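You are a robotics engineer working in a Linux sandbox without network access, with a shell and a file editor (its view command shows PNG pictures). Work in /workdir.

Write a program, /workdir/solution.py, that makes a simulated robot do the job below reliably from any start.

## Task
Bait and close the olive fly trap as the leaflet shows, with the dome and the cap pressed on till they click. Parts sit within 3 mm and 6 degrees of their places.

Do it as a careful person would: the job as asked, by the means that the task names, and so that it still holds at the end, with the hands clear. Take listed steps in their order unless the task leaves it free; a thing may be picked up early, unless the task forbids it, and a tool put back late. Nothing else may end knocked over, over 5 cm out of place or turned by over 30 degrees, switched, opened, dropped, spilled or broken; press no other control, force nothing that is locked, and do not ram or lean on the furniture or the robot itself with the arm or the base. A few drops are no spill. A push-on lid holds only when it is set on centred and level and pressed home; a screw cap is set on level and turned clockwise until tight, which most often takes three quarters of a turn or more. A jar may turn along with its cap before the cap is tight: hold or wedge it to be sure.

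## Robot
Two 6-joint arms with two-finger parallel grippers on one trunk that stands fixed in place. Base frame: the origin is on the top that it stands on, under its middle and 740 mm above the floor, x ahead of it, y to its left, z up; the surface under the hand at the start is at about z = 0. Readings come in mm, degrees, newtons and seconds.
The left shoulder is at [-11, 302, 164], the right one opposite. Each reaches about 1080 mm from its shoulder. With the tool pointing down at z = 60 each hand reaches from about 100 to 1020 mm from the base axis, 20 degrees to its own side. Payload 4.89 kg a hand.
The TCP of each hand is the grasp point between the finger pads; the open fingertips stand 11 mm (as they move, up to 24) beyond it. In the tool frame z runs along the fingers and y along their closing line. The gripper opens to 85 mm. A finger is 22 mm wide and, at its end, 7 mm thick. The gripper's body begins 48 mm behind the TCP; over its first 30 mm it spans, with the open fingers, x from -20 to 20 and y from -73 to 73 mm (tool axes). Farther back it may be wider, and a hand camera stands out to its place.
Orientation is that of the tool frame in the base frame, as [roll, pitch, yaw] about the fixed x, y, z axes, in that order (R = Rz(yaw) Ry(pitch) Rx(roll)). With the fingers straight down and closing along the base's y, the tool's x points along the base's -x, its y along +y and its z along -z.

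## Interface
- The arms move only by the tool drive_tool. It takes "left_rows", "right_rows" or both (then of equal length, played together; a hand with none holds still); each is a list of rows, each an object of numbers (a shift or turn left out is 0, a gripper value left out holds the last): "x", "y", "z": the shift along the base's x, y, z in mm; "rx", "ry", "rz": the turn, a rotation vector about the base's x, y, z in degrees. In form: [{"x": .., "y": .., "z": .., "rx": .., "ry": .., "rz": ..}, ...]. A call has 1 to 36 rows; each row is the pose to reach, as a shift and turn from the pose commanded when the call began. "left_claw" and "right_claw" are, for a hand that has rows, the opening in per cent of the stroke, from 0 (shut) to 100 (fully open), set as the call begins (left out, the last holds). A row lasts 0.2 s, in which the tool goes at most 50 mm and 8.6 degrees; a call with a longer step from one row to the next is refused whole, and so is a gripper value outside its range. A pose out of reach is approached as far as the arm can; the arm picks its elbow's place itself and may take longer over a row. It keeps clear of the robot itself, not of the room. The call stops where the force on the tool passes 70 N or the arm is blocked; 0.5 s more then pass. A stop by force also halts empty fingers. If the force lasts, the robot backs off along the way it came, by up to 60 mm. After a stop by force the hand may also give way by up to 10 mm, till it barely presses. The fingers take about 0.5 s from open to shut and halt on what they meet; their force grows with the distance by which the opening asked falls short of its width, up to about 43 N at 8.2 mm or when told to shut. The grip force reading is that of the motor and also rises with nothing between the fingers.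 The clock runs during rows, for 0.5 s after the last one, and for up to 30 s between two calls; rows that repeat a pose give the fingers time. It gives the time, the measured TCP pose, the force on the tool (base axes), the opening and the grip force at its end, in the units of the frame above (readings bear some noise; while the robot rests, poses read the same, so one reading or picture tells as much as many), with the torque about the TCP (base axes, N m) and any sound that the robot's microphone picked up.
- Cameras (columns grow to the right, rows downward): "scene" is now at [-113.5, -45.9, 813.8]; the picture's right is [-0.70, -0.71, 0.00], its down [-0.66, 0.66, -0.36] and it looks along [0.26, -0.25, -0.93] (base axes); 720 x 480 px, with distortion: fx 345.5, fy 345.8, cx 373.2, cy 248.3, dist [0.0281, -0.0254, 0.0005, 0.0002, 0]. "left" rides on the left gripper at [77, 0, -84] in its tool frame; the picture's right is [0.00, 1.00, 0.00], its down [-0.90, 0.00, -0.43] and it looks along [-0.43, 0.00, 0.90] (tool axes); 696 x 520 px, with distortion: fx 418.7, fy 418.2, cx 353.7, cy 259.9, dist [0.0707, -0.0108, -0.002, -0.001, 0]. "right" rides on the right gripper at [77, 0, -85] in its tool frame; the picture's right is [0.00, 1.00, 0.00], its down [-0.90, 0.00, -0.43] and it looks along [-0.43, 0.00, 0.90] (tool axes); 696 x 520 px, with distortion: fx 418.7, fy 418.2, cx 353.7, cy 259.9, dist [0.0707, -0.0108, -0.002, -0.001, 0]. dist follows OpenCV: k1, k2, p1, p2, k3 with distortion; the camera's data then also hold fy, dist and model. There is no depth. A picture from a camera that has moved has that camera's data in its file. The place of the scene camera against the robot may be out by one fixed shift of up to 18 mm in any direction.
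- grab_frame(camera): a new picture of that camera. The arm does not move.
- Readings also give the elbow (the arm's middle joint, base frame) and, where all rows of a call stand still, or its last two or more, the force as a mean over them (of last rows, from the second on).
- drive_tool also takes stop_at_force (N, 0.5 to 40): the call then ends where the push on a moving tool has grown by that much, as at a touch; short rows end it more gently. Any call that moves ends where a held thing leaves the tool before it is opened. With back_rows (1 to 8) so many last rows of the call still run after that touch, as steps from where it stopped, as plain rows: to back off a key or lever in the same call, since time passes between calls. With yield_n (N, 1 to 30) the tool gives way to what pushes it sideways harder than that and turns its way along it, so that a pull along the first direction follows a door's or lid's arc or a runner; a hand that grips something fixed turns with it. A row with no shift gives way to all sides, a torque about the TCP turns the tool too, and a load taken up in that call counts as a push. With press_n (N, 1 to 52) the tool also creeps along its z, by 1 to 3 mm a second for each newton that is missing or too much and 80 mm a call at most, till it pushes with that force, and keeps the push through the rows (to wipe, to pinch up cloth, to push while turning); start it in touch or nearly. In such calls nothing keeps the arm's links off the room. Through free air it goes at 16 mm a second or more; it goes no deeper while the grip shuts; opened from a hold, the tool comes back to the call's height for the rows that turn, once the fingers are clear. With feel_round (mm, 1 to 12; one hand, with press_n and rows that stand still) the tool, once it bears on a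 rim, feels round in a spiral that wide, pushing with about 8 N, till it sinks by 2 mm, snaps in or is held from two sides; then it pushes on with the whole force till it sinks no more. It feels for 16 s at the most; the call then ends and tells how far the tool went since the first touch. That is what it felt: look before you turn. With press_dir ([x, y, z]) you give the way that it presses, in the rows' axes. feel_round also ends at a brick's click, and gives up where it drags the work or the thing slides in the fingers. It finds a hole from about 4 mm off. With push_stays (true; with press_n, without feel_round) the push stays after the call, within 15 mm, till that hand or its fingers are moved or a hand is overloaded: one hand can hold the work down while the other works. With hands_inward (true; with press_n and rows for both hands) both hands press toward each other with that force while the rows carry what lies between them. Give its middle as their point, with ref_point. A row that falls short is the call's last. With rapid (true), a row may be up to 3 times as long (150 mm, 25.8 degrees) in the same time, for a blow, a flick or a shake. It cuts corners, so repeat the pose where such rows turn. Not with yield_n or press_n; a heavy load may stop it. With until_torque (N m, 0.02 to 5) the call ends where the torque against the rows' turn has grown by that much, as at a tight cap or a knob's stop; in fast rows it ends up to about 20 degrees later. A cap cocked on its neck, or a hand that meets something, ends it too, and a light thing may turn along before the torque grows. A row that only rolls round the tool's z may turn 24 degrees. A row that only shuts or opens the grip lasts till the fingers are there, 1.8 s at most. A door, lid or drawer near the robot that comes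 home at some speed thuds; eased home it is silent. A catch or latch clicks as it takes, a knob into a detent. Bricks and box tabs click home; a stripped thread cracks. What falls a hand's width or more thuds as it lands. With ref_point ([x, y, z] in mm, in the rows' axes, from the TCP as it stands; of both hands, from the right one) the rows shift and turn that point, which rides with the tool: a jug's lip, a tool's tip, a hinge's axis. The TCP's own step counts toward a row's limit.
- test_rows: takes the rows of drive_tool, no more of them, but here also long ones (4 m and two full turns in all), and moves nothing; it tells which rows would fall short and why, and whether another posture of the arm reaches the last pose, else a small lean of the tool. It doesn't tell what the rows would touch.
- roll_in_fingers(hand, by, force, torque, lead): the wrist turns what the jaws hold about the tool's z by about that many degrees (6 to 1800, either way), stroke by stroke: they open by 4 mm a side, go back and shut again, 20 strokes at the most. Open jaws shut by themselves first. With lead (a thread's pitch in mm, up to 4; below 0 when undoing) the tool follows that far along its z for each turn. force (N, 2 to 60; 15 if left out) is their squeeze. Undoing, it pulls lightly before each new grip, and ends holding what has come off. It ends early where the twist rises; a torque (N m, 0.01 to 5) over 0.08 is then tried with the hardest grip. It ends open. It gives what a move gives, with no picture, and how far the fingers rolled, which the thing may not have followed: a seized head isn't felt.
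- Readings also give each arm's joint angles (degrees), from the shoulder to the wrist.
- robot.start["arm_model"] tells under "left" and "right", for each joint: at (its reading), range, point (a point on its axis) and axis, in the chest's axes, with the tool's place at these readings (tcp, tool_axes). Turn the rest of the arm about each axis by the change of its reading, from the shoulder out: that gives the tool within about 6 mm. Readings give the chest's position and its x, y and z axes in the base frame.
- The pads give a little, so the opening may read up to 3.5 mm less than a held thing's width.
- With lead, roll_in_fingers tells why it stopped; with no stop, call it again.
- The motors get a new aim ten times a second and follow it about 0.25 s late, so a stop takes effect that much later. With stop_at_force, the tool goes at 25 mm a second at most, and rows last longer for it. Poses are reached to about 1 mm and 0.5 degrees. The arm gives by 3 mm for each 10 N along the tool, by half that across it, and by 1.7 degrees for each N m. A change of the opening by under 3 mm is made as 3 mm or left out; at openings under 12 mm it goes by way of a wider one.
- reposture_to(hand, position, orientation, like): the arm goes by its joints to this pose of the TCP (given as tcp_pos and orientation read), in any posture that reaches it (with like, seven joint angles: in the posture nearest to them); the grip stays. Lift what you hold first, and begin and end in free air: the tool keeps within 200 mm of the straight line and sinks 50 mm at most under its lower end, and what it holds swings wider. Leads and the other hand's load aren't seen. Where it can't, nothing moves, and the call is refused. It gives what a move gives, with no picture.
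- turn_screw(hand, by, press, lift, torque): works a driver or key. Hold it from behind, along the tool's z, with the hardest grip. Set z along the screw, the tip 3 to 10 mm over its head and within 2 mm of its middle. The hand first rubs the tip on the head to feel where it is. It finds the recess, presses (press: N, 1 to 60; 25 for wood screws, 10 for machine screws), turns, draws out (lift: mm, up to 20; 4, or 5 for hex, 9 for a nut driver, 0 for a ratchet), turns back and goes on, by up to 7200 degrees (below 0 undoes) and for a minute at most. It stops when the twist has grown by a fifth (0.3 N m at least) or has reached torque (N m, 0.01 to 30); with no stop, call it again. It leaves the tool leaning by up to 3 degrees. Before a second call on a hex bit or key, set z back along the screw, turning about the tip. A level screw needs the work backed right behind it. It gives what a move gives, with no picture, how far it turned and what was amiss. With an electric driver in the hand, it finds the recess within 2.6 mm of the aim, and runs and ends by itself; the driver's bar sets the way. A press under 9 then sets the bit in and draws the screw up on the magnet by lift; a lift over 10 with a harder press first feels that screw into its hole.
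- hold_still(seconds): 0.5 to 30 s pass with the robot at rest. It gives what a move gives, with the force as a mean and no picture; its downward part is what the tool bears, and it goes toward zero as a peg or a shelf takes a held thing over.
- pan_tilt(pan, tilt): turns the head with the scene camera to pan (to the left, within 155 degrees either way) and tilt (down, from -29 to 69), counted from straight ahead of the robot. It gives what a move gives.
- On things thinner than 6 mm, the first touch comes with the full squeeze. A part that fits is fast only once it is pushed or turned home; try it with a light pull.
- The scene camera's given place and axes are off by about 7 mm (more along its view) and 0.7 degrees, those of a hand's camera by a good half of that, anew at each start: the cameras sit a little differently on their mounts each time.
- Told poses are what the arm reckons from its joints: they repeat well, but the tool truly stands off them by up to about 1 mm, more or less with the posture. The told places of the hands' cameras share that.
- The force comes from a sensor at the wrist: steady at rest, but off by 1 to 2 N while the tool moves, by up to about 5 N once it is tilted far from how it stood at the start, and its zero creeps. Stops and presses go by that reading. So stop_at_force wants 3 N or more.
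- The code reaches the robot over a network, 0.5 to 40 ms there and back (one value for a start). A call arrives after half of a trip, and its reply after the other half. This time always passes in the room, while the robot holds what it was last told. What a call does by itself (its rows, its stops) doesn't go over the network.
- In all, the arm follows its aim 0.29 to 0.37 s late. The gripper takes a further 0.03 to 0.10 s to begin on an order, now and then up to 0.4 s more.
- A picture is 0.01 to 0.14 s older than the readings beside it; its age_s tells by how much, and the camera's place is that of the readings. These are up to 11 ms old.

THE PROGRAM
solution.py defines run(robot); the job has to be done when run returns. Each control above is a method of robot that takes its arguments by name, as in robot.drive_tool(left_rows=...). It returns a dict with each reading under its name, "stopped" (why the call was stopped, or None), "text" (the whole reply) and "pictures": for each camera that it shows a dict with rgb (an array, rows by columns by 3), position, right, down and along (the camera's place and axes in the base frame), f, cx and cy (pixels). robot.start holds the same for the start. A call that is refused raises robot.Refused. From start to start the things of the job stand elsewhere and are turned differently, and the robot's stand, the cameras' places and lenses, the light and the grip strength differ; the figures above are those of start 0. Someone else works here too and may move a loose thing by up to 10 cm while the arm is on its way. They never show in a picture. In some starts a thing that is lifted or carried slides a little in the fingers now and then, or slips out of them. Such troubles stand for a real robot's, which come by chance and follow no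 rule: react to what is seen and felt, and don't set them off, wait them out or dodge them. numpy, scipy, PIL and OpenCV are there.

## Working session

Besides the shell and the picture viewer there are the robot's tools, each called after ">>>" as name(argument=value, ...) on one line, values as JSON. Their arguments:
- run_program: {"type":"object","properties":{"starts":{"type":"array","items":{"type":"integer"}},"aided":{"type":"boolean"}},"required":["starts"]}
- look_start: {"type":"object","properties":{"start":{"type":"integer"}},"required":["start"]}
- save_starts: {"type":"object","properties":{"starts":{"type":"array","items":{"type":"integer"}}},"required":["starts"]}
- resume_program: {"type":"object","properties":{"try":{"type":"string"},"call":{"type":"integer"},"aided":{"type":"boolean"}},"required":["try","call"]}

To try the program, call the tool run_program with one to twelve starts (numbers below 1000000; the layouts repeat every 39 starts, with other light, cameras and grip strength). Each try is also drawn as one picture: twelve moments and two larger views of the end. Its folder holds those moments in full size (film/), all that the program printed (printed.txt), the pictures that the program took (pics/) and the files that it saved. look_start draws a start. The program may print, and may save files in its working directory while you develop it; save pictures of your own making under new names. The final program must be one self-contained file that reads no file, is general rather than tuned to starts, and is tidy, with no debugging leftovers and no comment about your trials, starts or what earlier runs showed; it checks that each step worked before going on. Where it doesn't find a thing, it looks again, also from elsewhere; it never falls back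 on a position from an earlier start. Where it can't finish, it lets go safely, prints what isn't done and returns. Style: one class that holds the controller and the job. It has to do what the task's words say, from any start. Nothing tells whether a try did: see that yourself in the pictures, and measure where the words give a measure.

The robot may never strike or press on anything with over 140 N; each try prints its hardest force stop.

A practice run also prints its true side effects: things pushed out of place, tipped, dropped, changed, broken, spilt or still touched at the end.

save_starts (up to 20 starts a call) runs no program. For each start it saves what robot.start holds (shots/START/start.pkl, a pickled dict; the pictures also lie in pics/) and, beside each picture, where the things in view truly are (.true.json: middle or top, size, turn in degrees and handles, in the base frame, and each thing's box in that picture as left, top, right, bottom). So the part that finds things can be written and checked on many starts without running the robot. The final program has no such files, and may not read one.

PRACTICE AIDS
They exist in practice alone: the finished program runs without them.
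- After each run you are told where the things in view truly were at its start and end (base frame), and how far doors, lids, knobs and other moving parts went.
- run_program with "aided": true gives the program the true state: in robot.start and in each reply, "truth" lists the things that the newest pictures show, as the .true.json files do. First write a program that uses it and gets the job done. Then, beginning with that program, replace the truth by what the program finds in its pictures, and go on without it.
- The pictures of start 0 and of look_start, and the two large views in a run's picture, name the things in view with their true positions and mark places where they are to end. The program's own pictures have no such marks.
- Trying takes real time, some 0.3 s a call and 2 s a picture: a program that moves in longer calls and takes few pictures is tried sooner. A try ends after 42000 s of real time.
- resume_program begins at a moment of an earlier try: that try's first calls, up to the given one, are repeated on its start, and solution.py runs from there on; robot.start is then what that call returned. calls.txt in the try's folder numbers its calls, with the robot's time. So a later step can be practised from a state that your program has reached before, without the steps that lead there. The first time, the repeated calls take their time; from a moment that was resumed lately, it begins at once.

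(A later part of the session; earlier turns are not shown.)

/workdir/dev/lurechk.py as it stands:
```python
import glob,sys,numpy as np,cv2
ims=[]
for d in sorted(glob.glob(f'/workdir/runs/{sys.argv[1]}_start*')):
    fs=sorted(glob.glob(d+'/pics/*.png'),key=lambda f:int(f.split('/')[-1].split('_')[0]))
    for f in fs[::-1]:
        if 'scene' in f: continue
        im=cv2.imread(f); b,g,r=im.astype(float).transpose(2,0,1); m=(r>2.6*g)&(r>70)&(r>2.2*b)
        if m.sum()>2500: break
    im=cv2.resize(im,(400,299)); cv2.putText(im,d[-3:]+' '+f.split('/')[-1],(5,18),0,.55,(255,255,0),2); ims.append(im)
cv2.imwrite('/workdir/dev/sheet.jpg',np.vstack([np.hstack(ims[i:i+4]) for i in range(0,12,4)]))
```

View /workdir/dev/sheet.jpg

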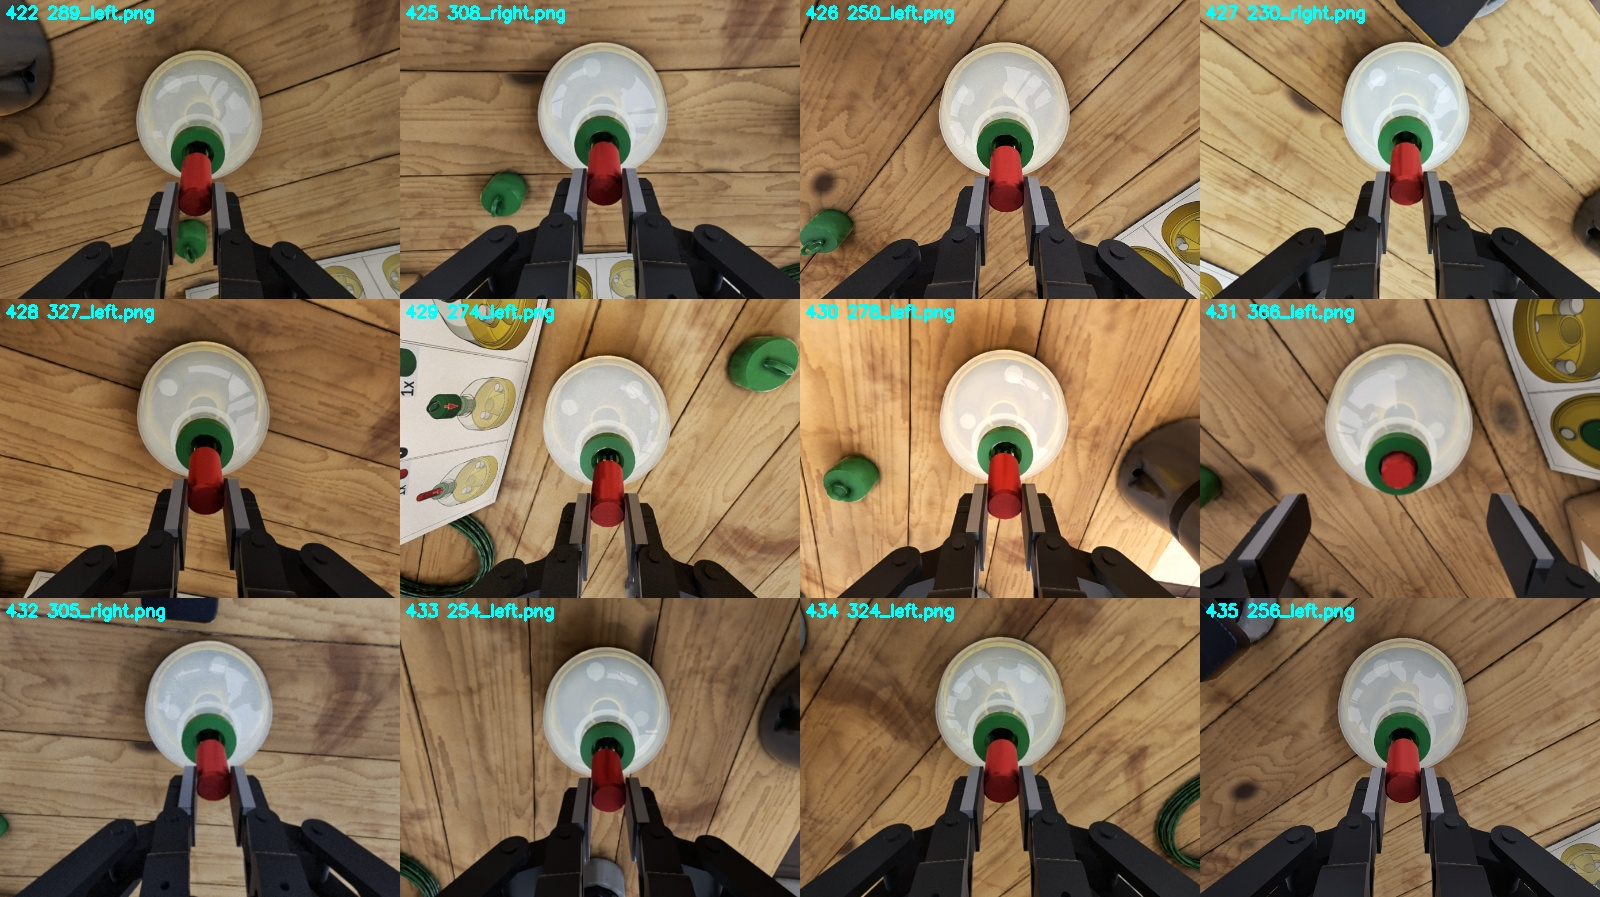

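View /workdir/runs/043_start431/film.png

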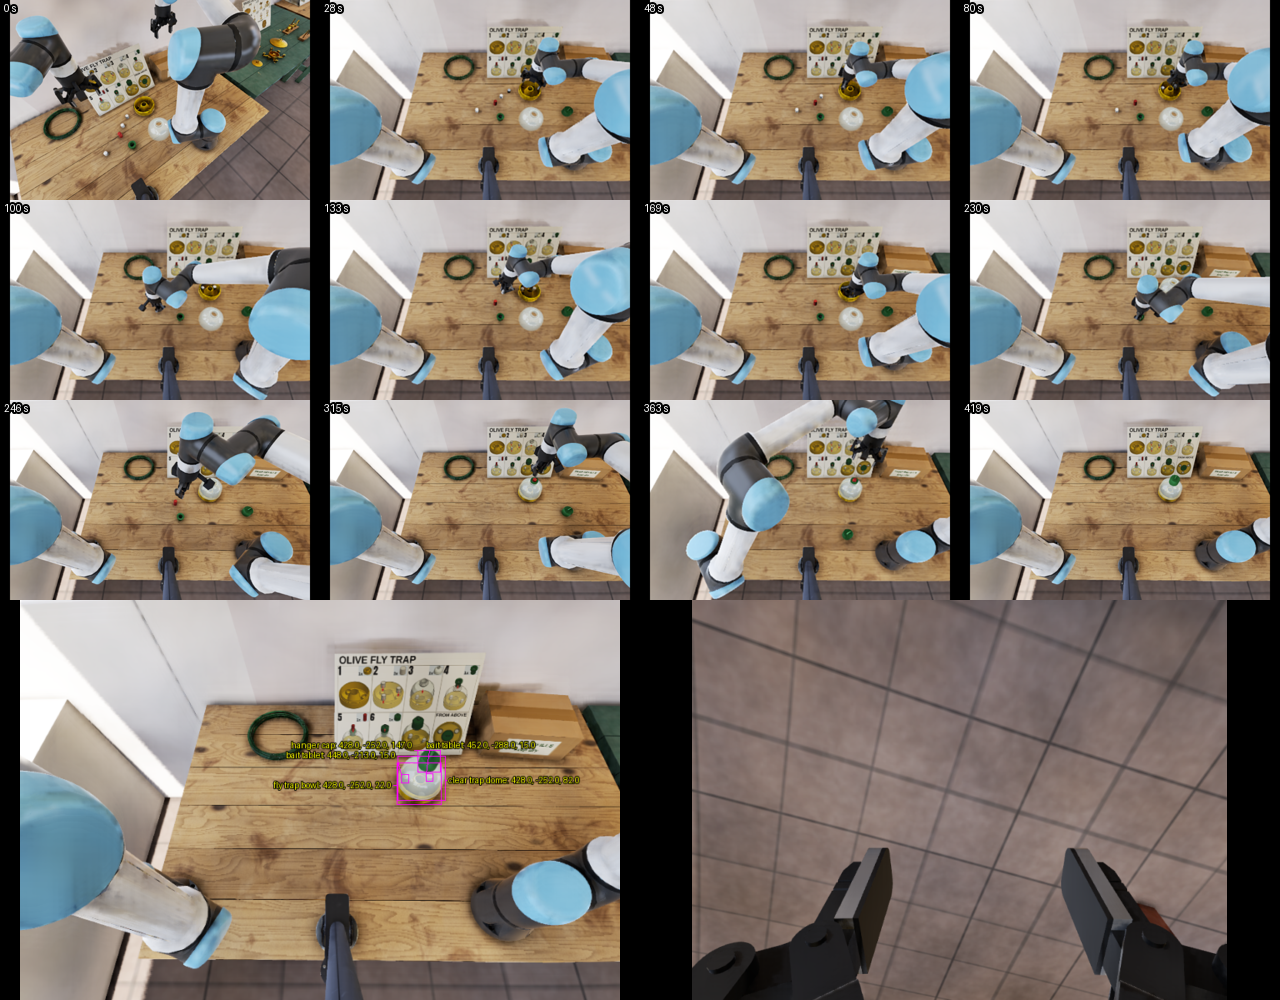

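```bash
cd /workdir; sed -i 's/m.sum()>2500/m.sum()>1100/' dev/lurechk.py; python3 dev/lurechk.py 043; python3 -m py_compile solution.py; rm -rf __pycache__; cmp solution.py dev/final_c.py && echo final
```

```text
final
```

View /workdir/dev/sheet.jpg

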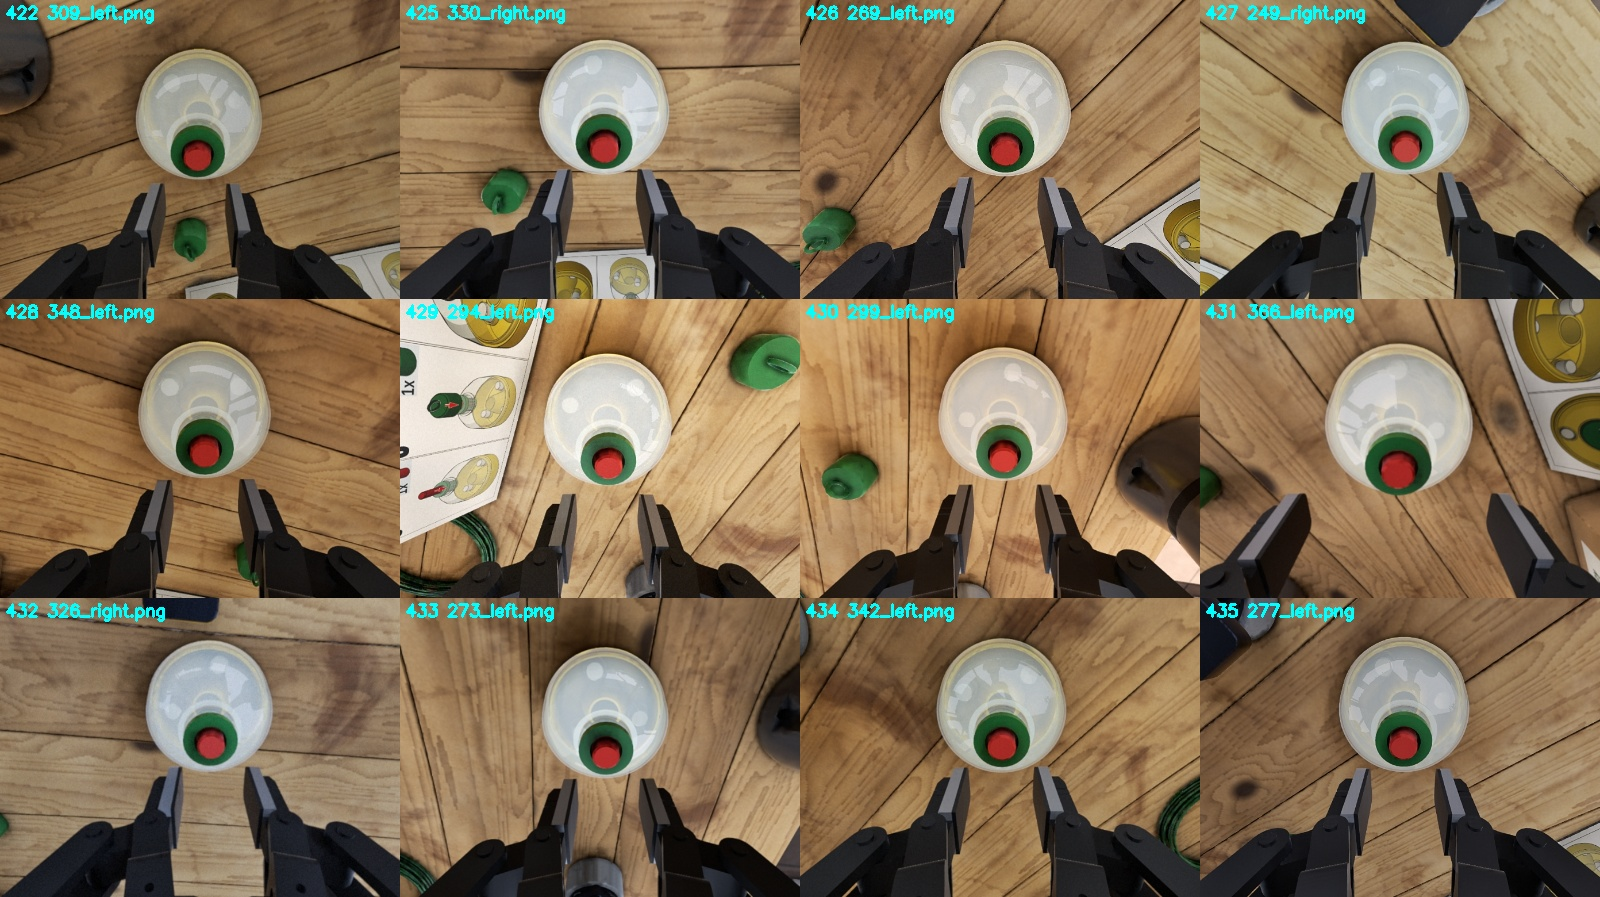

